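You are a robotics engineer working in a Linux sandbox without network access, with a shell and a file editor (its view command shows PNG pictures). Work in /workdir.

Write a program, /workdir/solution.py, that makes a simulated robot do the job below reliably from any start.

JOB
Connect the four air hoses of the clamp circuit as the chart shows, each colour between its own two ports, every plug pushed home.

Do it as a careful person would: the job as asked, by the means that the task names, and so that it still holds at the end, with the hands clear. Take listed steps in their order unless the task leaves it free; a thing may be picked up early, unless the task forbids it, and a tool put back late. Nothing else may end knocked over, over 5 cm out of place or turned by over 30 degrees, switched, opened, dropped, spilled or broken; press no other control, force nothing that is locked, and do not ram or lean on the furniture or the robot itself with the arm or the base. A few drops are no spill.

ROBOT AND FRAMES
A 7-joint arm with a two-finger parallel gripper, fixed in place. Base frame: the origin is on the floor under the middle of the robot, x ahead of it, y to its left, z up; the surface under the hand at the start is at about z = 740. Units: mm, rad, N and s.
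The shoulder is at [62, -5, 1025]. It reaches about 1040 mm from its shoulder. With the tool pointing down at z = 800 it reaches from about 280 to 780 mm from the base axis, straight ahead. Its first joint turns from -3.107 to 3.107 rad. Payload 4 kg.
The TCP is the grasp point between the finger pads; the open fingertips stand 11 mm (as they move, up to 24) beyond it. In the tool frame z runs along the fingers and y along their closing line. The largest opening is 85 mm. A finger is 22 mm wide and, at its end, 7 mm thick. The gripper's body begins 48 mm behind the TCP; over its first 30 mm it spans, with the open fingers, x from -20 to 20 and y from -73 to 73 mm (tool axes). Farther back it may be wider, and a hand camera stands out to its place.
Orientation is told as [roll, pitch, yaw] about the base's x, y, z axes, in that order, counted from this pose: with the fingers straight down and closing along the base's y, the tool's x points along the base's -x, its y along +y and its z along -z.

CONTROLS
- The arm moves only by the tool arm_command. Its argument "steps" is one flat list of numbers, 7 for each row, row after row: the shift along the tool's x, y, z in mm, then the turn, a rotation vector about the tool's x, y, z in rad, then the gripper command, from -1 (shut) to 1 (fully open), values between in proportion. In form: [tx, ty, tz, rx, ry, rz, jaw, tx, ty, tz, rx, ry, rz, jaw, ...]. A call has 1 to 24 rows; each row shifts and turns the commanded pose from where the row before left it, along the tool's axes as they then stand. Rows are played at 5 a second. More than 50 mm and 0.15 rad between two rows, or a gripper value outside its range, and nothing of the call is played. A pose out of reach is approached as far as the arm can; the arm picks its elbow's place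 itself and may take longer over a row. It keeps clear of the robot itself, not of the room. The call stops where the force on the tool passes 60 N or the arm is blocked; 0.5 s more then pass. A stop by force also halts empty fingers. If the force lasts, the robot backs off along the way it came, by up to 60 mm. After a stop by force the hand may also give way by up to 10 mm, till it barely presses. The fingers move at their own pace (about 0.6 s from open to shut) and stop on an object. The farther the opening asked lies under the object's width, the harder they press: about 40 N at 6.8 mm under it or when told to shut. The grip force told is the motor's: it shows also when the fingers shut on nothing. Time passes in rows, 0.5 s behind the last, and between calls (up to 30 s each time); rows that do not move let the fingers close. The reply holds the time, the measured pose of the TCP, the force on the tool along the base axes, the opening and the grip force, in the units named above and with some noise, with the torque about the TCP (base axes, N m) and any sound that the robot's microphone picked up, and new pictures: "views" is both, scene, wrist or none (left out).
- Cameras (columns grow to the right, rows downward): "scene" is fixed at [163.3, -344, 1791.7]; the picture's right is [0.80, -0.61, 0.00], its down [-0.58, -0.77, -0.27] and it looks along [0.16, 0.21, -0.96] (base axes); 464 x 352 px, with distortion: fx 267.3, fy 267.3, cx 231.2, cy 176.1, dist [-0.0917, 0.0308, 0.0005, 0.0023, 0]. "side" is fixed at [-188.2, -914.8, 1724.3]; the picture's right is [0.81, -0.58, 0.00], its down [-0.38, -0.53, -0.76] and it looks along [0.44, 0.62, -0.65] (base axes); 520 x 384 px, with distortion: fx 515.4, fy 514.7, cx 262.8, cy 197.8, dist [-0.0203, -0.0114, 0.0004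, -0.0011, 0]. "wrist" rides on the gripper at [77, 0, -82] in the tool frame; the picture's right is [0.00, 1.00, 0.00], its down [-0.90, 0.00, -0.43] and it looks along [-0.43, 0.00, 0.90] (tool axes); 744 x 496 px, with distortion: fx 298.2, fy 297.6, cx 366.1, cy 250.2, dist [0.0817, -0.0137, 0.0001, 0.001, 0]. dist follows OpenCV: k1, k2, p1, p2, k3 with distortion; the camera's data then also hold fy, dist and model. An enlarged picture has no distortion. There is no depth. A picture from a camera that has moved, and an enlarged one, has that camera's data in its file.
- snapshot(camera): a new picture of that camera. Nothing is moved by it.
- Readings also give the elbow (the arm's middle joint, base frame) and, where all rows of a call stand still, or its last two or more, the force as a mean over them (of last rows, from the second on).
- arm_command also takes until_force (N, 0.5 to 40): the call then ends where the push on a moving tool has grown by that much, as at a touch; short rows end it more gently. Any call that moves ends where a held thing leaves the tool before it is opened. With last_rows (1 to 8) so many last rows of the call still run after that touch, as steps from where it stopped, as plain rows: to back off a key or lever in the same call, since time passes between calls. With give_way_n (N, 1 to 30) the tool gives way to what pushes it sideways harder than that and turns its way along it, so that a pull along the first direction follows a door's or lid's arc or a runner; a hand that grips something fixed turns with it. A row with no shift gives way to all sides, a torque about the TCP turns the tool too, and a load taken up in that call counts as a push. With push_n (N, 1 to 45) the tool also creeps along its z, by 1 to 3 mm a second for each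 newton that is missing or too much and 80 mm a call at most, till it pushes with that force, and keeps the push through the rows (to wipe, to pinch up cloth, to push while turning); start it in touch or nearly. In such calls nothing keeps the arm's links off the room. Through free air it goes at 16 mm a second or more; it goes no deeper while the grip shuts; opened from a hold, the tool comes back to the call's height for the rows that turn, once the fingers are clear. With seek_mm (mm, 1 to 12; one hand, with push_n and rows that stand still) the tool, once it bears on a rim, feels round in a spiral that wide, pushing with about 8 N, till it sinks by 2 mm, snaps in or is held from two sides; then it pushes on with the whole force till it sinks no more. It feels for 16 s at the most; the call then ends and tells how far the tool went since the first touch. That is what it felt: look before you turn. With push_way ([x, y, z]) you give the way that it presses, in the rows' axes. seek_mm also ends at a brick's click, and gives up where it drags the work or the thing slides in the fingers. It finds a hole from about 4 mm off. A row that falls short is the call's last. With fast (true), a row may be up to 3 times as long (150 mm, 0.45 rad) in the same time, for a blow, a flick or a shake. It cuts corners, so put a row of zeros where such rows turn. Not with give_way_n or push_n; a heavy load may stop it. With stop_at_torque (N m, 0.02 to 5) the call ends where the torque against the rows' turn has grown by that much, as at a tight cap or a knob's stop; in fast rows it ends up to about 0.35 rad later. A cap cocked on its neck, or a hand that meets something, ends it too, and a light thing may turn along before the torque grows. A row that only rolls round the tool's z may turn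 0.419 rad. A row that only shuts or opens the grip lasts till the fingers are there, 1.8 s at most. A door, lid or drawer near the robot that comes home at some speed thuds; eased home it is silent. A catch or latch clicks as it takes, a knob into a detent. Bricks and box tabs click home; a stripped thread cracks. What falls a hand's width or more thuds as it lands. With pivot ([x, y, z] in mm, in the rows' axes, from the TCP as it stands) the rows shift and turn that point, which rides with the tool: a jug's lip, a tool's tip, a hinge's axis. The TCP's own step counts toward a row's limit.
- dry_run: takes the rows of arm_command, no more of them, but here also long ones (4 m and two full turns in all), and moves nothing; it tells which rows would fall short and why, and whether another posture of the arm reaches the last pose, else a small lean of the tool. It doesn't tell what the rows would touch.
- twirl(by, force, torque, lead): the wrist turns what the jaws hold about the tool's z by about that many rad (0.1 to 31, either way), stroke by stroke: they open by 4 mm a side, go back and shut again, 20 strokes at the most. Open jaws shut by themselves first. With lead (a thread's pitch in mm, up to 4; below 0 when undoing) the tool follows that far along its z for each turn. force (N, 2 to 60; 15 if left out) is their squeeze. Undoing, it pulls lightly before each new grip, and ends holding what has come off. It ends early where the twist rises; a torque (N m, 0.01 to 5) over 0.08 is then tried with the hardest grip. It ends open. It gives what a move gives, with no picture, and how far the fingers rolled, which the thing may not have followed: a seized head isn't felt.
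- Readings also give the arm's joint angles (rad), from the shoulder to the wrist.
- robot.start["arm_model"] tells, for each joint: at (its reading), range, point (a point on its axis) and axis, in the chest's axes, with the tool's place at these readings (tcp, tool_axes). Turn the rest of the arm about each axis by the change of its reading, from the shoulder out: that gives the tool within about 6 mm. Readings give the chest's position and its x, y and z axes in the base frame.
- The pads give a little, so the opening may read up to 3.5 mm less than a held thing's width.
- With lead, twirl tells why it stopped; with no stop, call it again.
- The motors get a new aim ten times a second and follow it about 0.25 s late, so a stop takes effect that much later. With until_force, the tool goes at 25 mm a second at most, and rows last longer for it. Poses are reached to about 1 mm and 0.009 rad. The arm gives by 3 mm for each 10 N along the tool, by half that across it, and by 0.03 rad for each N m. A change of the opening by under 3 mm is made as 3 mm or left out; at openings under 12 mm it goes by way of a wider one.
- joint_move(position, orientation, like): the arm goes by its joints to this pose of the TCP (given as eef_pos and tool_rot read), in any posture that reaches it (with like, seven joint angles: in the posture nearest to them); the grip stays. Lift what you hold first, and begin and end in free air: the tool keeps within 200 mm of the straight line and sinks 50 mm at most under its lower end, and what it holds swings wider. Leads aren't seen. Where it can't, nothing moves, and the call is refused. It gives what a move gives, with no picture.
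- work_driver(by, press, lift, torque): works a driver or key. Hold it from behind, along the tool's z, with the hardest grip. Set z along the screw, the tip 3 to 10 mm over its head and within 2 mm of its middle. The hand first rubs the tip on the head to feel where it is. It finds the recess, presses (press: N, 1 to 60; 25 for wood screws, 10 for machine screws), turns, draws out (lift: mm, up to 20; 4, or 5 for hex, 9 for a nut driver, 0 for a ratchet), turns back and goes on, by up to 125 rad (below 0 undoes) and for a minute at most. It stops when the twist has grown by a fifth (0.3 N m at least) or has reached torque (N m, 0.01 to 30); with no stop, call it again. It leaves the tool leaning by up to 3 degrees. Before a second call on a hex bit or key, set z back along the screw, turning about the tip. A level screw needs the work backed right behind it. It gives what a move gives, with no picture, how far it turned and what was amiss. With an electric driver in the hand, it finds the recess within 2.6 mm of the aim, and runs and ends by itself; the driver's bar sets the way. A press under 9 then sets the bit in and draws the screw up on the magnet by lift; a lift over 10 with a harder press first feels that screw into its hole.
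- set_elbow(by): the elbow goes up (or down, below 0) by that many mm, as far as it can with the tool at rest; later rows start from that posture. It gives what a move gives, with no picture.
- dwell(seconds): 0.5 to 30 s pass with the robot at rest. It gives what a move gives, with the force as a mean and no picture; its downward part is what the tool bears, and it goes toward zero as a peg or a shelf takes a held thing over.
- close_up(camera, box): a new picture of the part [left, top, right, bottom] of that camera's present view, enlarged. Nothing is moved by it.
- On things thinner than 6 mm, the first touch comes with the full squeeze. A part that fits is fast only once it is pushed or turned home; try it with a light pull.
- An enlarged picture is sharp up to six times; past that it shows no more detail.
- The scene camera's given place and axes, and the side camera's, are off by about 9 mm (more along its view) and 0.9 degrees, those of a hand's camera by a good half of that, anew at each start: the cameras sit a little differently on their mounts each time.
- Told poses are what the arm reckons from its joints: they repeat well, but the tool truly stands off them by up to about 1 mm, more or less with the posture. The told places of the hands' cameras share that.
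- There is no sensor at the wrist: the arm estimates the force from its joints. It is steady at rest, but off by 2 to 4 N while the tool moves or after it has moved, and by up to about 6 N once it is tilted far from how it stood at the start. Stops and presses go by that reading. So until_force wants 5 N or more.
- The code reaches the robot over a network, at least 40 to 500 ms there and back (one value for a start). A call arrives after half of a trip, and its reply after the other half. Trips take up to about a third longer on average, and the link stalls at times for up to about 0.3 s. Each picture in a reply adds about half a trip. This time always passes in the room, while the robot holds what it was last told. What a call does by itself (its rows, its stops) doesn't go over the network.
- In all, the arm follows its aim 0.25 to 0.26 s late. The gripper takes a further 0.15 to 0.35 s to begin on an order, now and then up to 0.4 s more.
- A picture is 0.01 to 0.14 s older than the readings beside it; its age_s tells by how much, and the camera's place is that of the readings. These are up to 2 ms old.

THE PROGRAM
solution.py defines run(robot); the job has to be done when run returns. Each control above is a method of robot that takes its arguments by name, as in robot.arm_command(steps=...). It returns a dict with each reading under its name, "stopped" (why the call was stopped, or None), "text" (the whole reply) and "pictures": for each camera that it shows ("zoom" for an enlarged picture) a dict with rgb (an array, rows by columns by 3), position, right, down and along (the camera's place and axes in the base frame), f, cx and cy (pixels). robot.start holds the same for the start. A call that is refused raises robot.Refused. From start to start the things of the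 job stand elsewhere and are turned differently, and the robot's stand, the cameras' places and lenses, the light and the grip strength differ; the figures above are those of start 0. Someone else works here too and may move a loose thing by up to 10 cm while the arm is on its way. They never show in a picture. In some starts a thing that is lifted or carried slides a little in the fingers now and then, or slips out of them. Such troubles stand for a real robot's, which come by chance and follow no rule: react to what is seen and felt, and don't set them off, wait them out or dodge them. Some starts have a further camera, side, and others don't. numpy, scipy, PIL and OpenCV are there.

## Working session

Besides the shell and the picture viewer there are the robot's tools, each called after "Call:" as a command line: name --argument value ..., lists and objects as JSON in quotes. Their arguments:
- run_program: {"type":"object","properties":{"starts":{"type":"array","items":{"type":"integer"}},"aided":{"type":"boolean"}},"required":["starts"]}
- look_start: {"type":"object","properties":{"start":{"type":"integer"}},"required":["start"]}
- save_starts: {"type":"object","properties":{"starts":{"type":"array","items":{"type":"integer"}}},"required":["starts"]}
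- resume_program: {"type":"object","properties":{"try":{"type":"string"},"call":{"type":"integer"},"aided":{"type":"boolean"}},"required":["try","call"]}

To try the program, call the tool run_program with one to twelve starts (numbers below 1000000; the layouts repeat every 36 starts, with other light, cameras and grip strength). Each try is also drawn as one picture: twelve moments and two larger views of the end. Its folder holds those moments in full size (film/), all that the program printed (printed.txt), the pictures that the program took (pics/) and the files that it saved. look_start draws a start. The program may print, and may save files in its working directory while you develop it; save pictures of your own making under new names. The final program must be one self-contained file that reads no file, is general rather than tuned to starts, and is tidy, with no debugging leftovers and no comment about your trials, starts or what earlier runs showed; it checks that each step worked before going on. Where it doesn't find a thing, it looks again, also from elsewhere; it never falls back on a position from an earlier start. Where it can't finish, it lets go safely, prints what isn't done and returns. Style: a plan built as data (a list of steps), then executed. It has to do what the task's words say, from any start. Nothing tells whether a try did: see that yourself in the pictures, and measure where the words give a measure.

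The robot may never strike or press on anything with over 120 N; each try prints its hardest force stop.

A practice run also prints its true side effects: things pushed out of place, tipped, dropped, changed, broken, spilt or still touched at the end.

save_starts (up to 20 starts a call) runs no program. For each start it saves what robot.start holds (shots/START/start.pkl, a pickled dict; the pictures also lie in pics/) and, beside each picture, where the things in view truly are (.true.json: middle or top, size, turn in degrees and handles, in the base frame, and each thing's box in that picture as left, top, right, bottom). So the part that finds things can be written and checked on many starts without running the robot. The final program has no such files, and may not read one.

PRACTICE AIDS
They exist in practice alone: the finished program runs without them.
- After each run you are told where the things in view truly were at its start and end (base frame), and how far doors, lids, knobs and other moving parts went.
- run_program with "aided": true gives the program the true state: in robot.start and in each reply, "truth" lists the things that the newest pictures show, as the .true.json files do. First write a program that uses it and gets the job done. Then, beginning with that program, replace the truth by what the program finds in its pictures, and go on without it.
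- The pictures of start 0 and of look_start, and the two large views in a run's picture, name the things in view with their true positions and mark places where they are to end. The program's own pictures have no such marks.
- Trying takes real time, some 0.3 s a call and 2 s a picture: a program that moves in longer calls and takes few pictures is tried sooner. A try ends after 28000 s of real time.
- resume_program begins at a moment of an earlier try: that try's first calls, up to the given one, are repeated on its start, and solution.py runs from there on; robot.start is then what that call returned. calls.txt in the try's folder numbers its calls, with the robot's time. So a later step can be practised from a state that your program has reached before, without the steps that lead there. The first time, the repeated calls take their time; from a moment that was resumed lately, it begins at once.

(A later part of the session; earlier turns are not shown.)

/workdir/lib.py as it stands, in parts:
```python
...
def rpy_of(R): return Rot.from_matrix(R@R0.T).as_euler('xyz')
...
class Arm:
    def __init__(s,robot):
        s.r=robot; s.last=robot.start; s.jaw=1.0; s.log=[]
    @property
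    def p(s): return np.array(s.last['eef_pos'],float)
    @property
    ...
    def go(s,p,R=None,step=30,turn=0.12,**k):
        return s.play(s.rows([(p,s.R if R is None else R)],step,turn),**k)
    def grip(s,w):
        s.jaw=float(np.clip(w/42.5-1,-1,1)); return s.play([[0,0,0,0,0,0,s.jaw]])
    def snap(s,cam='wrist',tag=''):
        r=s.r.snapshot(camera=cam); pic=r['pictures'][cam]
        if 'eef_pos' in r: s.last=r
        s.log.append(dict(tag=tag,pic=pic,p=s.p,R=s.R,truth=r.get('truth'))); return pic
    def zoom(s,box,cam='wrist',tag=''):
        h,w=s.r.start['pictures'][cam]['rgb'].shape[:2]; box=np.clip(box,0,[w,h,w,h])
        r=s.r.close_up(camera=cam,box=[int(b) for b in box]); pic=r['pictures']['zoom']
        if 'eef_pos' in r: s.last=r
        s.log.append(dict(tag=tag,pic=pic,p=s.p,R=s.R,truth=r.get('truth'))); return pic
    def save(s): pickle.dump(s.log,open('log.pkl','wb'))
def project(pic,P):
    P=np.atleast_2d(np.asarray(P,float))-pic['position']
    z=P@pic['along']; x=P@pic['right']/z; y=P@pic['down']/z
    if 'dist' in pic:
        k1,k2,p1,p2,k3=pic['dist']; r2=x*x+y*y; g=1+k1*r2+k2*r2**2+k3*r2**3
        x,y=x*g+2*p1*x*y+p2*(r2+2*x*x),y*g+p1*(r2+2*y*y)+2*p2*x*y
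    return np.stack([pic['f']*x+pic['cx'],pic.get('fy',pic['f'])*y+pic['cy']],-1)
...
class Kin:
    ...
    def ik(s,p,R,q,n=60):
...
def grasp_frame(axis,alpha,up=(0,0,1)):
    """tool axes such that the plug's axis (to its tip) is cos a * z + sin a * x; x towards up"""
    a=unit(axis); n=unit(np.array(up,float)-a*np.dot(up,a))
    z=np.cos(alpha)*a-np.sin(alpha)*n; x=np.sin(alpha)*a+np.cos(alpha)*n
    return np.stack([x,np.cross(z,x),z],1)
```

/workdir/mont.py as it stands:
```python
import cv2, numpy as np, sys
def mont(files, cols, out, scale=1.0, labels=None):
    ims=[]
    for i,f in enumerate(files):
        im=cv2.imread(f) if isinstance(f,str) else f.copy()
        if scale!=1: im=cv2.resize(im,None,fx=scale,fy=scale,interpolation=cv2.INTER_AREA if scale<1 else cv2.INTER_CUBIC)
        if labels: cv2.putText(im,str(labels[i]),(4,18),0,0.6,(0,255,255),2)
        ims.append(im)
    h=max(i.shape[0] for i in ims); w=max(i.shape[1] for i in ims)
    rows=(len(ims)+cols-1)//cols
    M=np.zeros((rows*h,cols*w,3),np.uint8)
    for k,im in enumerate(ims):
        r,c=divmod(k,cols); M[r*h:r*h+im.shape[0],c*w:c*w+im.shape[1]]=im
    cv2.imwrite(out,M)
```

```bash
cd /workdir; cat > exp_head.py <<'E'
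np.set_printoptions(precision=1,suppress=True,linewidth=170)
PORT0=dict(AIR=[400.,69.7,798.3],P=[388.1,-50.3,798.2],A=[452.,-24.3,798.2],B=[452.1,-76.3,798.2],IN=[388.2,-160.2,798.4],OUT=[388.3,-215.2,798.3],PUSH=[472.1,-150.2,798.4],PULL=[472.1,-245.,798.7])
def hv(deg): return np.array([np.cos(np.radians(deg)),np.sin(np.radians(deg)),0])
def show(a,tag,col=None):
    r=a.last
    print(tag,'p',r['eef_pos'],'F',r['contact_force'],'w',r['grip_width'],r['gripper_force'],'q',np.round(r['joint angles'],2).tolist(),r['stopped'],[l for l in r['text'].split('\n') if 'sound' in l or 'heard' in l])
def tr(a,col,cam='scene'):
    a.snap(cam)
    t=a.log[-1]['truth']; t=t['things'] if isinstance(t,dict) else t
    for x in t:
        if x['name'].startswith(col): print('   ',{k:v for k,v in x.items() if k not in('box','size','name')})
    return [x for x in t if x['name']==col+' hose plug']
def jm(a,K,p,R):
    q,e=K.ik(np.array(p,float),R,[0,.5,0,1.4,0,1.3,0])
    a.last=a.r.joint_move(position=[float(x) for x in p],orientation=[float(x) for x in rpy_of(R)],like=[float(x) for x in q]); show(a,'jm')
def look(a,P=None,r=70,cam='side'):
    u=project(a.r.start['pictures'][cam],a.p if P is None else P)[0]
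    return a.zoom([u[0]-r*1.3,u[1]-r,u[0]+r*1.3,u[1]+r],cam)
E
cat lib.py exp_head.py > solution.py
cat >> solution.py <<'E'
def run(robot):
    a=Arm(robot); K=Kin(robot.start)
    al=np.radians(35); ax=hv(-111); c=np.array([442,168,747.5])
    R=grasp_frame(ax,al)
    g=np.array([-7.4,0,18.8]); p=c-2*ax-R@g
    jm(a,K,p+[0,0,150],R); a.grip(36)
    a.go(p+[0,0,30],R); a.snap(); show(a,'above')
    a.go(p+[0,0,-2],R,step=5,until_force=6); show(a,'down'); a.snap(); look(a,r=50)
    a.go(p,R); a.grip(0); show(a,'grip'); a.snap()
    a.go(p+[0,0,60],R); show(a,'lift'); a.snap(); tr(a,'green')
    R2=grasp_frame([0,0,-1],al,hv(-111))
    a.go(p+[0,0,130],R2); show(a,'turn'); a.snap(); look(a); tr(a,'green')
    t=np.array(PORT0['B'])+[0,0,13+2]-R2@g
    a.go(t+[0,0,70],R2); a.go(t+[0,0,22],R2); show(a,'over'); a.snap(); look(a); tr(a,'green')
    a.zoom([300,240,432,370])
    a.save()
E
```

```text
(no output)
```

Call:
run_program --starts '[0]' --aided true

```text
start 0: the program ran to its end; ended at 44 s after 23 calls; force stops 0; side effects: ah green hose a is still touched; picture: runs/006_start0/film.png
truly, at the start (base frame, mm): blue air hose middle [669.0, -470.0, 743.0]; blue hose plug middle [587.0, -402.0, 747.0], turned 123.0 degrees; blue hose plug middle [661.0, -364.0, 747.0], turned 114.0 degrees; red air hose middle [301.0, 282.0, 743.0]; red hose plug middle [312.0, 176.0, 747.0], turned 126.0 degrees; red hose plug middle [385.0, 217.0, 747.0], turned 120.0 degrees; yellow air hose middle [414.0, -473.0, 743.0]; yellow hose plug middle [441.0, -370.0, 747.0], turned 53.0 degrees; yellow hose plug middle [507.0, -422.0, 747.0], turned 40.0 degrees; green air hose middle [501.0, 257.0, 743.0]; green hose plug middle [442.0,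 168.0, 747.0], turned 69.0 degrees; green hose plug middle [525.0, 154.0, 747.0], turned 60.0 degrees
truly, at the end (base frame, mm): blue air hose middle [669.0, -470.0, 743.0]; blue hose plug middle [587.0, -402.0, 747.0], turned 123.0 degrees; blue hose plug middle [661.0, -364.0, 747.0], turned 114.0 degrees; red air hose middle [301.0, 282.0, 743.0]; red hose plug middle [312.0, 176.0, 747.0], turned 126.0 degrees; red hose plug middle [385.0, 217.0, 747.0], turned 120.0 degrees; yellow air hose middle [414.0, -473.0, 743.0]; yellow hose plug middle [441.0, -370.0, 747.0], turned 53.0 degrees; yellow hose plug middle [507.0, -422.0, 747.0], turned 40.0 degrees; green air hose middle [522.0, -8.0, 853.0]; green hose plug middle [452.0, -76.0, 833.0], turned -111.0 degrees; green hose plug middle [528.0, 106.0, 754.0], turned -110.0 degrees
jm p [446.9, 180.7, 914.4] F [1.0, 0.6, -0.7] w 85.1 0.0 q [0.73, 1.02, 0.04, 1.06, 0.4, 1.93, -2.67] None []
above p [446.6, 179.9, 794.6] F [-0.1, 2.3, -1.5] w 35.5 0.1 q [0.76, 1.21, 0.11, 1.07, 0.33, 1.74, -2.71] None []
down p [446.3, 180.3, 762.0] F [0.3, -0.3, -0.2] w 35.5 0.0 q [0.76, 1.26, 0.11, 1.05, 0.32, 1.7, -2.72] None []
grip p [447.1, 179.4, 764.1] F [1.2, 0.6, 0.2] w 14.8 39.6 q [0.76, 1.26, 0.11, 1.04, 0.32, 1.7, -2.72] None []
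lift p [446.7, 180.4, 824.9] F [0.4, 0.9, -1.8] w 14.8 40.2 q [0.76, 1.15, 0.1, 1.08, 0.34, 1.77, -2.7] None []
    {'centre': [507.0, 255.0, 768.0], 'corners': [[488.0, 302.0, 775.0], [451.0, 190.0, 807.0], [535.0, 177.0, 748.0], [541.0, 293.0, 748.0]], 'top_z': 807.0}
    {'centre': [442.0, 168.0, 807.0], 'yaw': -41.0, 'tilt': 90, 'foot_top_z': [800.0, 815.0]}
    {'centre': [530.0, 153.0, 748.0], 'yaw': -11.0, 'tilt': 90, 'foot_top_z': [737.0, 758.0]}
turn p [446.9, 180.9, 894.2] F [-0.4, 1.4, 0.2] w 14.8 39.7 q [-0.55, 0.52, -0.81, 2.18, -0.52, 0.31, -1.59] None []
    {'centre': [521.0, 223.0, 873.0], 'corners': [[531.0, 250.0, 918.0], [453.0, 197.0, 905.0], [535.0, 166.0, 770.0], [551.0, 250.0, 863.0]], 'top_z': 938.0}
    {'centre': [453.0, 197.0, 880.0], 'yaw': -111.0, 'tilt': 1, 'foot_top_z': [856.0, 905.0]}
    {'centre': [531.0, 146.0, 756.0], 'yaw': -25.0, 'tilt': 54, 'foot_top_z': [734.0, 778.0]}
over p [445.6, -91.4, 846.5] F [0.1, 2.5, -0.2] w 14.8 40.2 q [-1.12, 0.74, -0.66, 1.94, -0.25, 0.73, -1.17] None []
    {'centre': [522.0, -8.0, 853.0], 'corners': [[530.0, 85.0, 767.0], [452.0, -76.0, 857.0], [452.0, -76.0, 857.0], [560.0, 6.0, 837.0]], 'top_z': 903.0}
    {'centre': [452.0, -76.0, 833.0], 'yaw': -111.0, 'tilt': 0, 'foot_top_z': [808.0, 857.0]}
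    {'centre': [528.0, 106.0, 754.0], 'yaw': -110.0, 'tilt': 59, 'foot_top_z': [734.0, 775.0]}
```

```bash
cd /workdir; cat > lm.py <<'E'
import sys,pickle,glob,numpy as np,cv2
from mont import mont
def lastrun(): return sorted(glob.glob('runs/*'))[-1]
if __name__=='__main__':
    run=sys.argv[1] if sys.argv[1]!='-' else lastrun()
    L=pickle.load(open(run+'/log.pkl','rb'))
    idx=eval(sys.argv[2]) if len(sys.argv)>2 and sys.argv[2]!='-' else [i for i,l in enumerate(L) if l['pic']['rgb'].shape[1]!=464]
    cols=int(sys.argv[3]) if len(sys.argv)>3 else 3
    w=int(sys.argv[4]) if len(sys.argv)>4 else 560
    ims=[]
    for i in idx:
        im=L[i]['pic']['rgb'][...,::-1]; s=min(w/im.shape[1],w*0.75/im.shape[0])
        im=(255*(im/255.)**0.75).astype(np.uint8)
        ims.append(cv2.resize(im,None,fx=s,fy=s,interpolation=cv2.INTER_AREA))
    mont(ims,cols,'v/a.png',1,[f"{i} {L[i].get('tag','')}" for i in idx])
E
python3 lm.py - - 3
```

```text
(no output)
```

View /workdir/v/a.png

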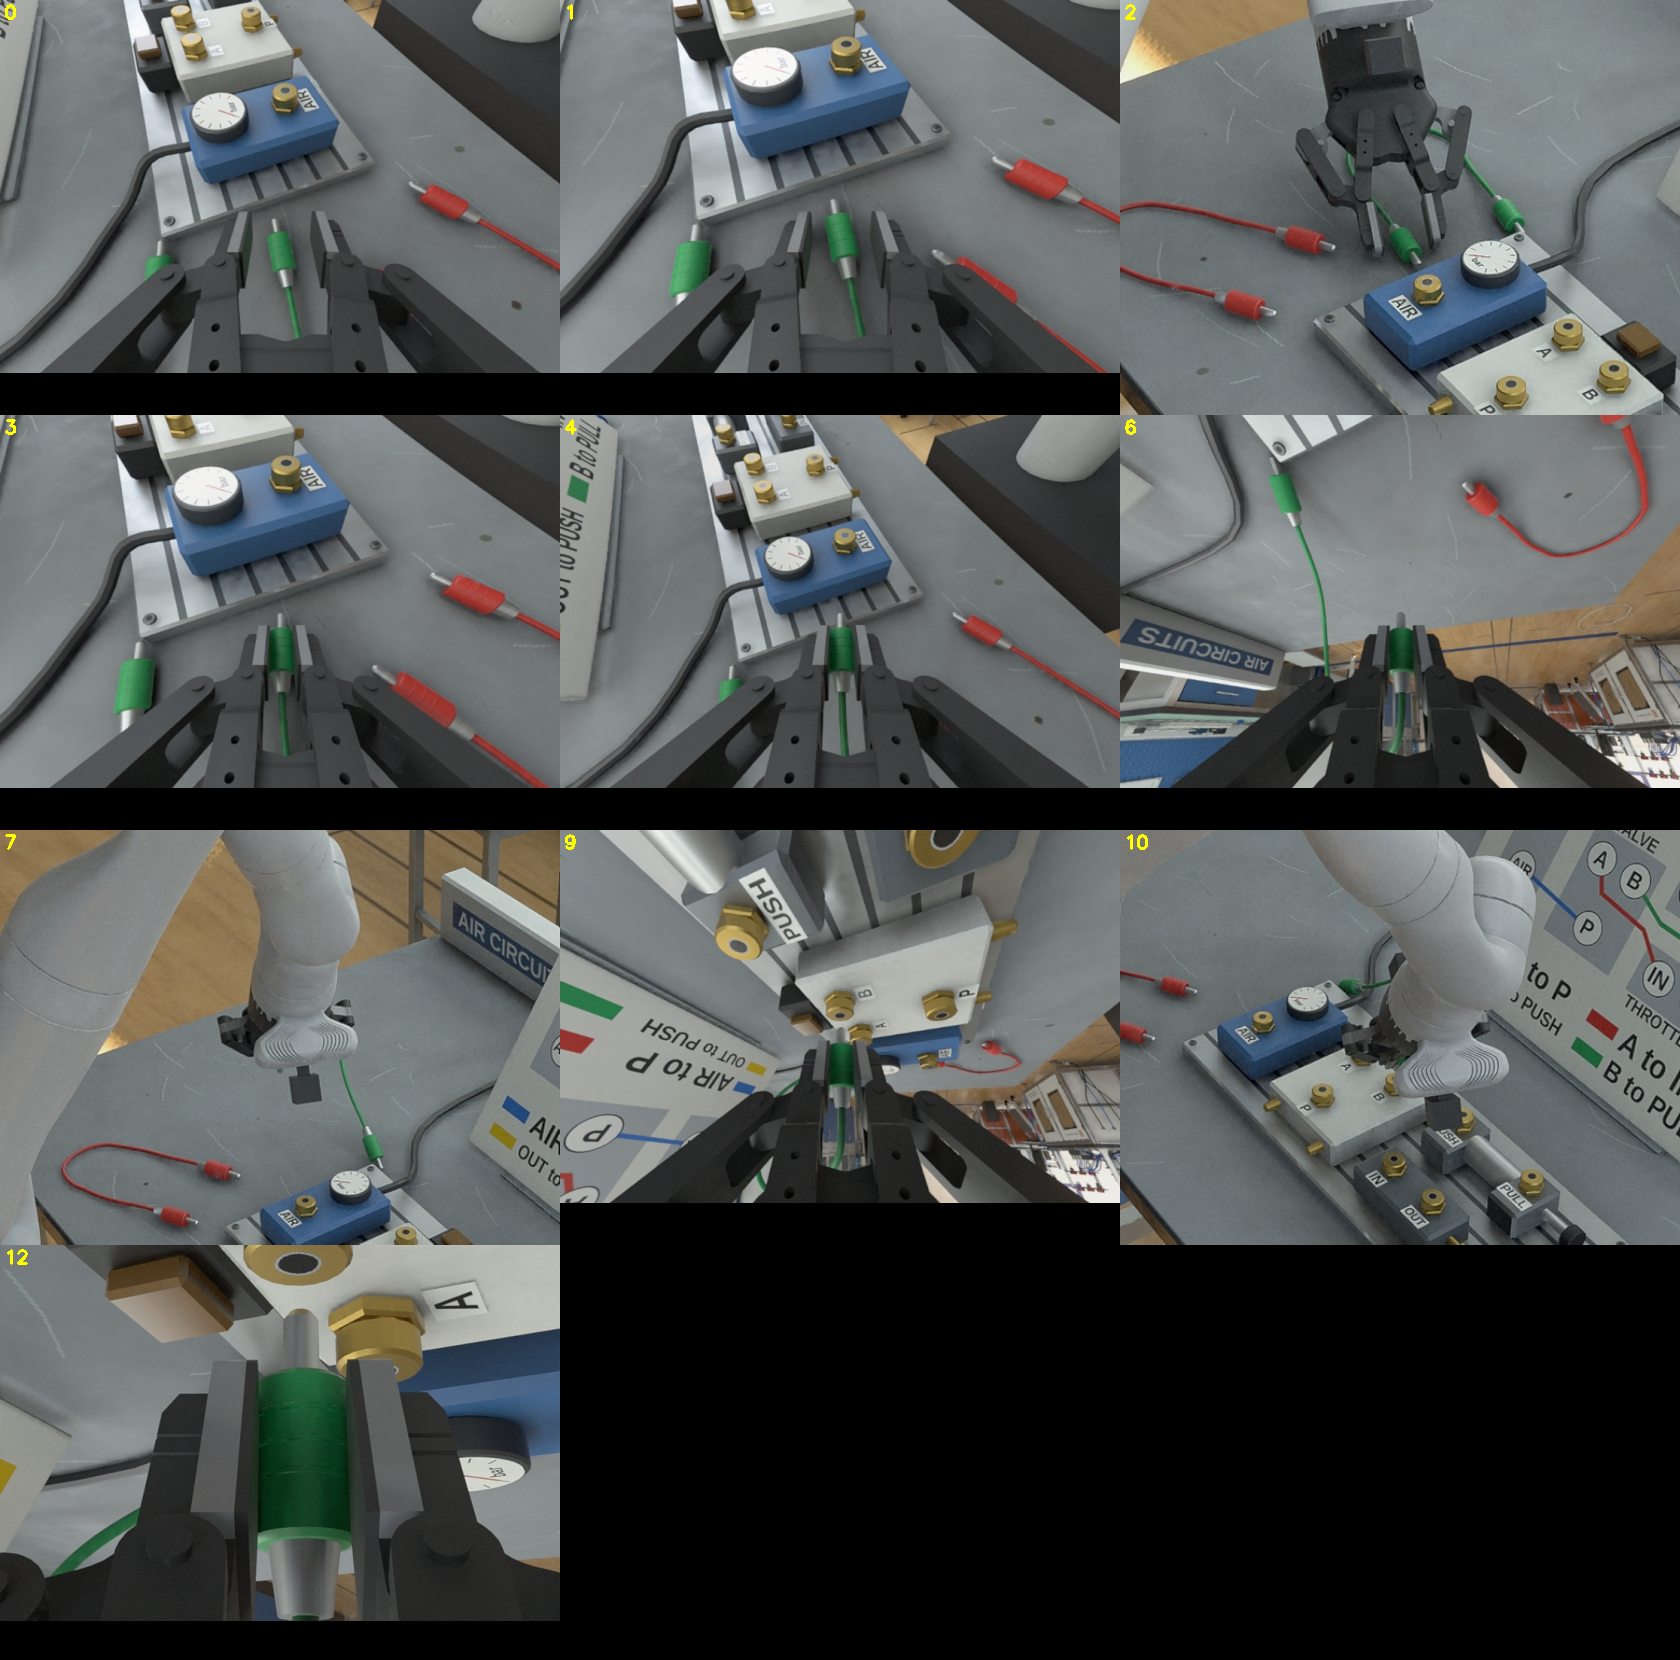

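```bash
cd /workdir; cat lib.py exp_head.py > solution.py
cat >> solution.py <<'E'
def run(robot):
    a=Arm(robot); a.jaw=-1
    print([k for k in robot.start])
    al=np.radians(35); g=np.array([-7.4,0,18.8])
    R2=grasp_frame([0,0,-1],al,hv(-111))
    t=np.array(PORT0['B'])+[0,0,13+2]-R2@g
    print(t)
    for dz in (14,11,9,7,5,3,1.5,0,-1.5,-3,-4.5,-6,-8,-10):
        a.go(t+[0,0,dz],R2,step=3); show(a,dz)
        if dz in(11,3,-3): a.zoom([300,240,432,370]); tr(a,'green')
        if a.last['contact_force'][2]>35: break
    a.zoom([300,240,432,370]); print(a.last['text']);tr(a,'green')
    a.go(t+[0,0,0],R2); show(a,'back')
    a.grip(34); show(a,'open'); a.zoom([300,240,432,370])
    a.go(a.p-R2[:,2]*50); a.go(a.p+[0,-60,100]); a.snap(); tr(a,'green'); look(a,[480,0,800],80)
    a.save()
E
```

```text
(no output)
```

Call:
resume_program --try "runs/006_start0" --call 19 --aided true

```text
start 0: the program crashed; ended at 44 s after 2 calls; force stops 0; side effects: ah green hose a is still touched; picture: runs/007_start0/film.png
truly, at the start (base frame, mm): blue air hose middle [669.0, -470.0, 743.0]; blue hose plug middle [587.0, -402.0, 747.0], turned 123.0 degrees; blue hose plug middle [661.0, -364.0, 747.0], turned 114.0 degrees; red air hose middle [301.0, 282.0, 743.0]; red hose plug middle [312.0, 176.0, 747.0], turned 126.0 degrees; red hose plug middle [385.0, 217.0, 747.0], turned 120.0 degrees; yellow air hose middle [414.0, -473.0, 743.0]; yellow hose plug middle [441.0, -370.0, 747.0], turned 53.0 degrees; yellow hose plug middle [507.0, -422.0, 747.0], turned 40.0 degrees; green air hose middle [501.0, 257.0, 743.0]; green hose plug middle [442.0, 168.0, 747.0], turned 69.0 degrees; green hose plug middle [525.0, 154.0, 747.0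], turned 60.0 degrees
truly, at the end (base frame, mm): blue air hose middle [669.0, -470.0, 743.0]; blue hose plug middle [587.0, -402.0, 747.0], turned 123.0 degrees; blue hose plug middle [661.0, -364.0, 747.0], turned 114.0 degrees; red air hose middle [301.0, 282.0, 743.0]; red hose plug middle [312.0, 176.0, 747.0], turned 126.0 degrees; red hose plug middle [385.0, 217.0, 747.0], turned 120.0 degrees; yellow air hose middle [414.0, -473.0, 743.0]; yellow hose plug middle [441.0, -370.0, 747.0], turned 53.0 degrees; yellow hose plug middle [507.0, -422.0, 747.0], turned 40.0 degrees; green air hose middle [522.0, -9.0, 848.0]; green hose plug middle [452.0, -76.0, 821.0], turned -111.0 degrees; green hose plug middle [528.0, 106.0, 754.0], turned -110.0 degrees
['stopped', 'text', 'time_s', 'eef_pos', 'tool_rot', 'contact_force', 'moment', 'grip_width', 'gripper_force', 'joint angles', 'elbow', "joints allow a turn about the tool's z of", 'chest position', 'chest axes', 'truth', 'pictures', 'arm_model']
[446.1 -92.  824.4]
14 p [446.7, -92.4, 838.6] F [-0.2, 2.6, 0.0] w 14.8 39.9 q [-1.12, 0.76, -0.66, 1.95, -0.25, 0.7, -1.15] None []
11 p [446.2, -92.0, 835.4] F [-0.6, 0.8, -0.6] w 14.8 40.3 q [-1.11, 0.76, -0.65, 1.94, -0.24, 0.7, -1.16] None []
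Traceback (most recent call last):
  File "solution.py", line 114, in run
    if dz in(11,3,-3): a.zoom([300,240,432,370]); tr(a,'green')
                       ~~~~~~^^^^^^^^^^^^^^^^^^^
  File "solution.py", line 43, in zoom
    h,w=s.r.start['pictures'][cam]['rgb'].shape[:2]; box=np.clip(box,0,[w,h,w,h])
        ~~~~~~~~~~~~~~~~~~~~~^^^^^
KeyError: 'wrist'
```

```bash
cd /workdir; python3 - <<'E'
for f in ('lib.py','exp_head.py','solution.py'):
    s=open(f).read()
    s=s.replace("s.jaw=1.0; s.log=[]","s.jaw=1.0; s.log=[]\n        for c in ('wrist','side','scene'):\n            if c not in robot.start['pictures']: robot.start['pictures'][c]=robot.snapshot(camera=c)['pictures'][c]")
    open(f,'w').write(s)
E
```

```text
(no output)
```

Call:
resume_program --try "runs/006_start0" --call 19 --aided true

```text
start 0: the program ran to its end; ended at 72 s after 30 calls; force stops 0; side effects: none; picture: runs/008_start0/film.png
truly, at the start (base frame, mm): blue air hose middle [669.0, -470.0, 743.0]; blue hose plug middle [587.0, -402.0, 747.0], turned 123.0 degrees; blue hose plug middle [661.0, -364.0, 747.0], turned 114.0 degrees; red air hose middle [301.0, 282.0, 743.0]; red hose plug middle [312.0, 176.0, 747.0], turned 126.0 degrees; red hose plug middle [385.0, 217.0, 747.0], turned 120.0 degrees; yellow air hose middle [414.0, -473.0, 743.0]; yellow hose plug middle [441.0, -370.0, 747.0], turned 53.0 degrees; yellow hose plug middle [507.0, -422.0, 747.0], turned 40.0 degrees; green air hose middle [501.0, 257.0, 743.0]; green hose plug middle [442.0, 168.0, 747.0], turned 69.0 degrees; green hose plug middle [525.0, 154.0, 747.0], turned 60.0 degrees
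truly, at the end (base frame, mm): blue air hose middle [669.0, -470.0, 743.0]; blue hose plug middle [587.0, -402.0, 747.0], turned 123.0 degrees; blue hose plug middle [661.0, -364.0, 747.0], turned 114.0 degrees; red air hose middle [301.0, 282.0, 743.0]; red hose plug middle [312.0, 176.0, 747.0], turned 126.0 degrees; red hose plug middle [385.0, 217.0, 747.0], turned 120.0 degrees; yellow air hose middle [414.0, -473.0, 743.0]; yellow hose plug middle [441.0, -370.0, 747.0], turned 53.0 degrees; yellow hose plug middle [507.0, -422.0, 747.0], turned 40.0 degrees; green air hose middle [523.0, -10.0, 842.0]; green hose plug middle [452.0, -76.0, 810.0], turned -111.0 degrees; green hose plug middle [529.0, 107.0, 754.0], turned -112.0 degrees
    {'centre': [452.0, -76.0, 815.0], 'yaw': -111.0, 'tilt': 0, 'foot_top_z': [791.0, 840.0]}
    {'centre': [528.0, 106.0, 754.0], 'yaw': -110.0, 'tilt': 59, 'foot_top_z': [734.0, 775.0]}
1.5 p [446.0, -91.7, 828.6] F [-3.1, 2.3, 21.0] w 14.8 39.7 q [-1.11, 0.78, -0.65, 1.95, -0.25, 0.69, -1.15] None []
0 p [446.0, -91.6, 826.7] F [-4.8, 4.0, 26.9] w 14.8 39.7 q [-1.11, 0.79, -0.65, 1.95, -0.25, 0.68, -1.14] None []
-1.5 p [446.0, -91.5, 823.4] F [-5.7, 4.1, 29.5] w 14.8 39.9 q [-1.12, 0.8, -0.66, 1.95, -0.22, 0.67, -1.16] None ['heard: snap']
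-3 p [445.8, -91.6, 823.3] F [-6.2, 6.0, 34.3] w 14.8 39.7 q [-1.12, 0.8, -0.66, 1.96, -0.23, 0.66, -1.16] None []
    {'centre': [523.0, -10.0, 842.0], 'corners': [[531.0, 86.0, 766.0], [452.0, -76.0, 834.0], [452.0, -76.0, 834.0], [562.0, 10.0, 824.0]], 'top_z': 889.0}
    {'centre': [452.0, -76.0, 810.0], 'yaw': -111.0, 'tilt': 0, 'foot_top_z': [785.0, 834.0]}
    {'centre': [529.0, 107.0, 754.0], 'yaw': -112.0, 'tilt': 60, 'foot_top_z': [734.0, 774.0]}
-4.5 p [445.8, -91.6, 823.2] F [-7.1, 6.1, 41.4] w 14.8 39.9 q [-1.12, 0.8, -0.66, 1.96, -0.23, 0.66, -1.16] None []
time_s: 61.7
eef_pos: [445.8, -91.6, 823.2]
tool_rot: [-0.005, -0.616, 1.206]
contact_force: [-7.1, 6.1, 41.4]
moment: [0.35, -0.1, -0.21]
grip_width: 14.8
gripper_force: 39.9
joint angles: [-1.124, 0.805, -0.665, 1.955, -0.227, 0.66, -1.155]
elbow: [184.1, -274.0, 1319.0]
joints allow a turn about the tool's z of: [2.618, -5.585]
chest position: [-0.7, 0.1, 1024.8]
chest axes: [[1.0, 0.0, 0.0008], [0.0, 1.0, -0.0002], [-0.0008, 0.0002, 1.0]]
    {'centre': [523.0, -10.0, 842.0], 'corners': [[531.0, 86.0, 766.0], [452.0, -76.0, 834.0], [452.0, -76.0, 834.0], [562.0, 10.0, 824.0]], 'top_z': 889.0}
    {'centre': [452.0, -76.0, 810.0], 'yaw': -111.0, 'tilt': 0, 'foot_top_z': [785.0, 834.0]}
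    {'centre': [529.0, 107.0, 754.0], 'yaw': -112.0, 'tilt': 60, 'foot_top_z': [734.0, 774.0]}
back p [446.0, -91.6, 823.2] F [-6.6, 5.7, 37.6] w 14.8 39.9 q [-1.12, 0.8, -0.66, 1.95, -0.22, 0.66, -1.16] None []
open p [446.8, -92.3, 823.0] F [-0.4, 0.6, 1.6] w 34.4 0.2 q [-1.12, 0.8, -0.66, 1.95, -0.23, 0.66, -1.16] None []
    {'centre': [523.0, -10.0, 842.0], 'corners': [[531.0, 86.0, 766.0], [452.0, -76.0, 834.0], [452.0, -76.0, 834.0], [562.0, 10.0, 824.0]], 'top_z': 889.0}
    {'centre': [452.0, -76.0, 810.0], 'yaw': -111.0, 'tilt': 0, 'foot_top_z': [785.0, 834.0]}
    {'centre': [529.0, 107.0, 754.0], 'yaw': -112.0, 'tilt': 60, 'foot_top_z': [734.0, 774.0]}
```

```bash
cd /workdir; grep -v "^    {" runs/008_start0/printed.txt | head -12 | cut -c1-100;  python3 lm.py - - 4 450
```

```text
['stopped', 'text', 'time_s', 'eef_pos', 'tool_rot', 'contact_force', 'moment', 'grip_width', 'gripp
[446.1 -92.  824.4]
14 p [446.6, -92.2, 838.8] F [0.8, 2.4, 0.2] w 14.8 40.0 q [-1.12, 0.76, -0.66, 1.95, -0.25, 0.7, -1
11 p [446.2, -92.0, 835.3] F [0.7, 2.3, -1.0] w 14.8 39.5 q [-1.11, 0.76, -0.65, 1.94, -0.25, 0.7, -
9 p [445.7, -92.3, 834.3] F [0.3, 2.5, 3.9] w 14.8 39.3 q [-1.12, 0.78, -0.65, 1.95, -0.25, 0.7, -1.
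7 p [445.9, -91.6, 832.7] F [-0.1, 3.2, 5.9] w 14.8 39.7 q [-1.12, 0.77, -0.65, 1.95, -0.25, 0.69, -
5 p [446.0, -91.7, 830.3] F [0.0, 4.0, 9.1] w 14.8 39.6 q [-1.12, 0.78, -0.65, 1.95, -0.25, 0.69, -1
3 p [445.7, -92.1, 829.3] F [-1.2, 3.8, 14.2] w 14.8 40.2 q [-1.12, 0.78, -0.65, 1.95, -0.25, 0.68, 
1.5 p [446.0, -91.7, 828.6] F [-3.1, 2.3, 21.0] w 14.8 39.7 q [-1.11, 0.78, -0.65, 1.95, -0.25, 0.69
0 p [446.0, -91.6, 826.7] F [-4.8, 4.0, 26.9] w 14.8 39.7 q [-1.11, 0.79, -0.65, 1.95, -0.25, 0.68, 
-1.5 p [446.0, -91.5, 823.4] F [-5.7, 4.1, 29.5] w 14.8 39.9 q [-1.12, 0.8, -0.66, 1.95, -0.22, 0.67
-3 p [445.8, -91.6, 823.3] F [-6.2, 6.0, 34.3] w 14.8 39.7 q [-1.12, 0.8, -0.66, 1.96, -0.23, 0.66, 
```

View /workdir/v/a.png

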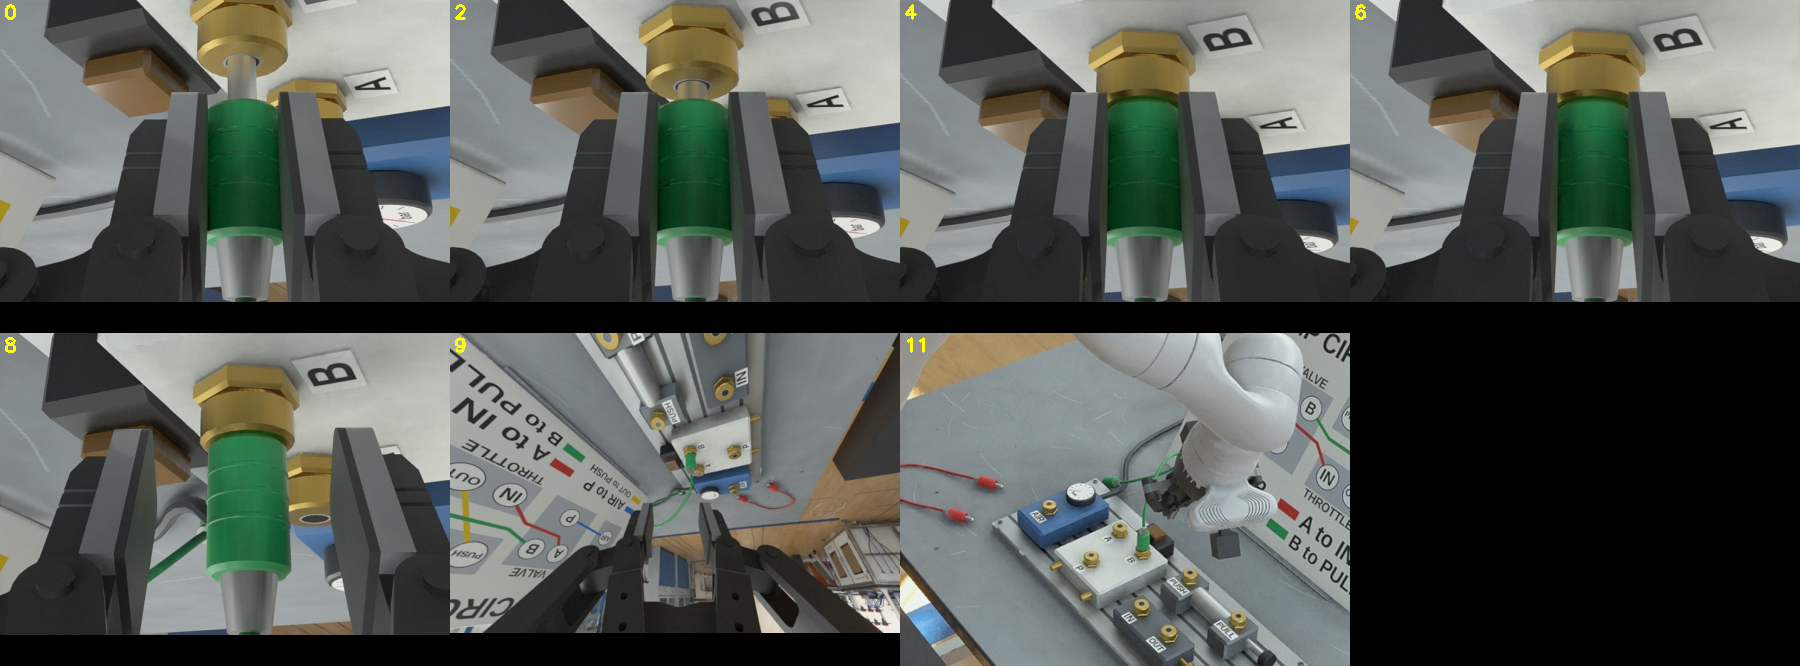

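```bash
cd /workdir; cat lib.py exp_head.py > solution.py
cat >> solution.py <<'E'
def run(robot):
    a=Arm(robot); K=Kin(robot.start)
    al=np.radians(35); ax=hv(53); c=np.array([441,-370,747.5])
    R=grasp_frame(ax,al)
    g=np.array([-7.4,0,18.8]); p=c-2*ax-R@g
    jm(a,K,p+[0,0,150],R); a.grip(36)
    a.go(p+[0,0,30],R)
    a.go(p-[0,0,1.5],R); a.grip(0); show(a,'grip')
    a.go(p+[0,0,100],R); tr(a,'yellow'); look(a)
    a.go(p+[0,0,220],R); tr(a,'yellow'); look(a,a.p-[0,0,60])
    R2=grasp_frame([0,0,-1],al,hv(53))
    c2=np.array([380,-400,980.])
    a.go(c2-R2@g,R2); show(a,'turn');  tr(a,'yellow'); look(a); robot.dwell(seconds=3); tr(a,'yellow'); 
    for az in (0,-60):
        R2=grasp_frame([0,0,-1],al,hv(az))
        a.go(c2-R2@g,R2); robot.dwell(seconds=2); show(a,az);  tr(a,'yellow'); look(a)
    for z in (880,850,830,812):
        c2[2]=z; a.go(c2-R2@g,R2); print(z); tr(a,'yellow'); look(a)
    R2=grasp_frame([0,0,-1],al,hv(30))
    a.go(c2-R2@g,R2); print(z); tr(a,'yellow'); look(a)
    a.save()
E
```

```text
(no output)
```

Call:
run_program --starts '[0]' --aided true

```text
start 0: the program ran to its end; ended at 58 s after 39 calls; force stops 0; side effects: ah yellow hose a is still touched; picture: runs/009_start0/film.png
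truly, at the start (base frame, mm): blue air hose middle [669.0, -470.0, 743.0]; blue hose plug middle [587.0, -402.0, 747.0], turned 123.0 degrees; blue hose plug middle [661.0, -364.0, 747.0], turned 114.0 degrees; red air hose middle [301.0, 282.0, 743.0]; red hose plug middle [312.0, 176.0, 747.0], turned 126.0 degrees; red hose plug middle [385.0, 217.0, 747.0], turned 120.0 degrees; yellow air hose middle [414.0, -473.0, 743.0]; yellow hose plug middle [441.0, -370.0, 747.0], turned 53.0 degrees; yellow hose plug middle [507.0, -422.0, 747.0], turned 40.0 degrees; green air hose middle [501.0, 257.0, 743.0]; green hose plug middle [442.0, 168.0, 747.0], turned 69.0 degrees; green hose plug middle [525.0, 154.0, 747.0], turned 60.0 degrees
truly, at the end (base frame, mm): blue air hose middle [669.0, -470.0, 743.0]; blue hose plug middle [587.0, -402.0, 747.0], turned 123.0 degrees; blue hose plug middle [661.0, -364.0, 747.0], turned 114.0 degrees; red air hose middle [301.0, 282.0, 743.0]; red hose plug middle [312.0, 176.0, 747.0], turned 126.0 degrees; red hose plug middle [385.0, 217.0, 747.0], turned 120.0 degrees; yellow air hose middle [331.0, -452.0, 805.0]; yellow hose plug middle [382.0, -399.0, 810.0], turned -149.0 degrees; yellow hose plug middle [413.0, -437.0, 747.0], turned 115.0 degrees; green air hose middle [501.0, 257.0, 743.0]; green hose plug middle [442.0, 168.0, 747.0], turned 69.0 degrees; green hose plug middle [525.0, 154.0, 747.0], turned 60.0 degrees
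-432.0, 908.0], [400.0, -440.0, 781.0]], 'top_z': 1023.0}
    {'centre': [382.0, -401.0, 978.0], 'yaw': -179.0, 'tilt': 1, 'foot_top_z': [953.0, 1003.0]}
    {'centre': [414.0, -440.0, 761.0], 'yaw': 89.0, 'tilt': 36, 'foot_top_z': [737.0, 785.0]}
-60 p [394.1, -402.1, 990.7] F [1.6, 1.6, -2.5] w 14.8 40.0 q [-0.59, 1.02, 0.48, 0.6, -0.0, 2.05, 0.76] None []
    {'centre': [349.0, -420.0, 911.0], 'corners': [[322.0, -416.0, 953.0], [318.0, -421.0, 915.0], [398.0, -438.0, 780.0], [379.0, -399.0, 1002.0]], 'top_z': 1023.0}
    {'centre': [379.0, -399.0, 978.0], 'yaw': 169.0, 'tilt': 1, 'foot_top_z': [953.0, 1002.0]}
    {'centre': [413.0, -439.0, 761.0], 'yaw': 89.0, 'tilt': 38, 'foot_top_z': [736.0, 785.0]}
880
    {'centre': [347.0, -419.0, 909.0], 'corners': [[320.0, -413.0, 950.0], [316.0, -418.0, 912.0], [397.0, -437.0, 779.0], [379.0, -398.0, 999.0]], 'top_z': 1019.0}
    {'centre': [379.0, -399.0, 974.0], 'yaw': 167.0, 'tilt': 1, 'foot_top_z': [949.0, 999.0]}
    {'centre': [413.0, -438.0, 760.0], 'yaw': 89.0, 'tilt': 40, 'foot_top_z': [736.0, 784.0]}
850
    {'centre': [343.0, -417.0, 903.0], 'corners': [[315.0, -411.0, 940.0], [310.0, -416.0, 902.0], [394.0, -437.0, 777.0], [379.0, -399.0, 990.0]], 'top_z': 1011.0}
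    {'centre': [379.0, -399.0, 966.0], 'yaw': 164.0, 'tilt': 2, 'foot_top_z': [941.0, 991.0]}
    {'centre': [411.0, -438.0, 759.0], 'yaw': 89.0, 'tilt': 44, 'foot_top_z': [736.0, 782.0]}
830
    {'centre': [336.0, -414.0, 890.0], 'corners': [[299.0, -408.0, 899.0], [299.0, -411.0, 884.0], [389.0, -436.0, 771.0], [379.0, -400.0, 971.0]], 'top_z': 992.0}
    {'centre': [380.0, -401.0, 946.0], 'yaw': 158.0, 'tilt': 3, 'foot_top_z': [921.0, 971.0]}
    {'centre': [408.0, -438.0, 756.0], 'yaw': 88.0, 'tilt': 54, 'foot_top_z': [735.0, 777.0]}
812
    {'centre': [323.0, -384.0, 798.0], 'corners': [[279.0, -353.0, 806.0], [274.0, -369.0, 776.0], [378.0, -428.0, 748.0], [381.0, -400.0, 834.0]], 'top_z': 857.0}
    {'centre': [380.0, -400.0, 810.0], 'yaw': 121.0, 'tilt': 1, 'foot_top_z': [785.0, 834.0]}
    {'centre': [402.0, -434.0, 748.0], 'yaw': 76.0, 'tilt': 90, 'foot_top_z': [739.0, 757.0]}
812
    {'centre': [331.0, -452.0, 805.0], 'corners': [[381.0, -399.0, 835.0], [282.0, -479.0, 810.0], [286.0, -484.0, 786.0], [391.0, -448.0, 747.0]], 'top_z': 858.0}
    {'centre': [382.0, -399.0, 811.0], 'yaw': -149.0, 'tilt': 1, 'foot_top_z': [786.0, 835.0]}
    {'centre': [413.0, -437.0, 747.0], 'yaw': 115.0, 'tilt': 90, 'foot_top_z': [740.0, 755.0]}
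```

```bash
cd /workdir; cat $(ls -d runs/* | tail -1)/printed.txt | cut -c1-200 | sed "s/'//g; s/\.0//g";  python3 lm.py - - 4 450
```

```text
jm p [433.2, -380.6, 914.5] F [-0.7, 0.8, -0.7] w 85.1 0 q [-1.24, 1, -05, 1.11, -0.74, 1.64, 2.3] None []
grip p [433, -380.1, 762.9] F [0.8, 1.4, 2.5] w 14.8 39.1 q [-1.23, 1.25, -04, 1.1, -0.73, 1.47, 2.47] None []
    {centre: [409, -463, 784], corners: [[426, -389, 848], [362, -475, 794], [391, -505, 753], [495, -442, 747]], top_z: 848}
    {centre: [441, -370, 848], yaw: 58, tilt: 90, foot_top_z: [841, 856]}
    {centre: [513, -426, 747], yaw: 133, tilt: 90, foot_top_z: [737, 758]}
    {centre: [410, -438, 859], corners: [[426, -389, 969], [375, -444, 891], [376, -454, 849], [493, -434, 759]], top_z: 969}
    {centre: [441, -369, 969], yaw: -39, tilt: 90, foot_top_z: [961, 976]}
    {centre: [514, -426, 751], yaw: 111, tilt: 70, foot_top_z: [735, 766]}
turn p [390.7, -386.8, 991.2] F [-0.9, 1.3, -1.3] w 14.8 39.9 q [-0.24, 0.57, 0.44, 1.49, 0.41, 1.17, 1.37] None []
    {centre: [389, -452, 918], corners: [[381, -399, 1003], [370, -466, 962], [375, -475, 915], [438, -446, 783]], top_z: 1024}
    {centre: [382, -400, 978], yaw: -127, tilt: 1, foot_top_z: [953, 1003]}
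    {centre: [449, -441, 762], yaw: 133, tilt: 30, foot_top_z: [736, 788]}
    {centre: [387, -452, 918], corners: [[381, -399, 1003], [368, -466, 962], [372, -476, 915], [435, -447, 784]], top_z: 1024}
    {centre: [382, -400, 978], yaw: -127, tilt: 1, foot_top_z: [954, 1003]}
    {centre: [446, -442, 762], yaw: 132, tilt: 30, foot_top_z: [736, 788]}
0 p [397.5, -400.5, 990.8] F [1.1, 0.4, 0.4] w 14.8 39.8 q [-0.49, 0.96, 0.54, 0.74, 04, 1.91, 0.92] None []
    {centre: [352, -427, 913], corners: [[382, -400, 1003], [322, -431, 923], [323, -432, 908], [400, -440, 781]], top_z: 1023}
    {centre: [382, -401, 978], yaw: -179, tilt: 1, foot_top_z: [953, 1003]}
    {centre: [414, -440, 761], yaw: 89, tilt: 36, foot_top_z: [737, 785]}
-60 p [394.1, -402.1, 990.7] F [1.6, 1.6, -2.5] w 14.8 40 q [-0.59, 12, 0.48, 0.6, -0, 25, 0.76] None []
    {centre: [349, -420, 911], corners: [[322, -416, 953], [318, -421, 915], [398, -438, 780], [379, -399, 1002]], top_z: 1023}
    {centre: [379, -399, 978], yaw: 169, tilt: 1, foot_top_z: [953, 1002]}
    {centre: [413, -439, 761], yaw: 89, tilt: 38, foot_top_z: [736, 785]}
880
    {centre: [347, -419, 909], corners: [[320, -413, 950], [316, -418, 912], [397, -437, 779], [379, -398, 999]], top_z: 1019}
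    {centre: [379, -399, 974], yaw: 167, tilt: 1, foot_top_z: [949, 999]}
    {centre: [413, -438, 760], yaw: 89, tilt: 40, foot_top_z: [736, 784]}
850
    {centre: [343, -417, 903], corners: [[315, -411, 940], [310, -416, 902], [394, -437, 777], [379, -399, 990]], top_z: 1011}
    {centre: [379, -399, 966], yaw: 164, tilt: 2, foot_top_z: [941, 991]}
    {centre: [411, -438, 759], yaw: 89, tilt: 44, foot_top_z: [736, 782]}
830
    {centre: [336, -414, 890], corners: [[299, -408, 899], [299, -411, 884], [389, -436, 771], [379, -400, 971]], top_z: 992}
    {centre: [380, -401, 946], yaw: 158, tilt: 3, foot_top_z: [921, 971]}
    {centre: [408, -438, 756], yaw: 88, tilt: 54, foot_top_z: [735, 777]}
812
    {centre: [323, -384, 798], corners: [[279, -353, 806], [274, -369, 776], [378, -428, 748], [381, -400, 834]], top_z: 857}
    {centre: [380, -400, 810], yaw: 121, tilt: 1, foot_top_z: [785, 834]}
    {centre: [402, -434, 748], yaw: 76, tilt: 90, foot_top_z: [739, 757]}
812
    {centre: [331, -452, 805], corners: [[381, -399, 835], [282, -479, 810], [286, -484, 786], [391, -448, 747]], top_z: 858}
    {centre: [382, -399, 811], yaw: -149, tilt: 1, foot_top_z: [786, 835]}
    {centre: [413, -437, 747], yaw: 115, tilt: 90, foot_top_z: [740, 755]}
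```

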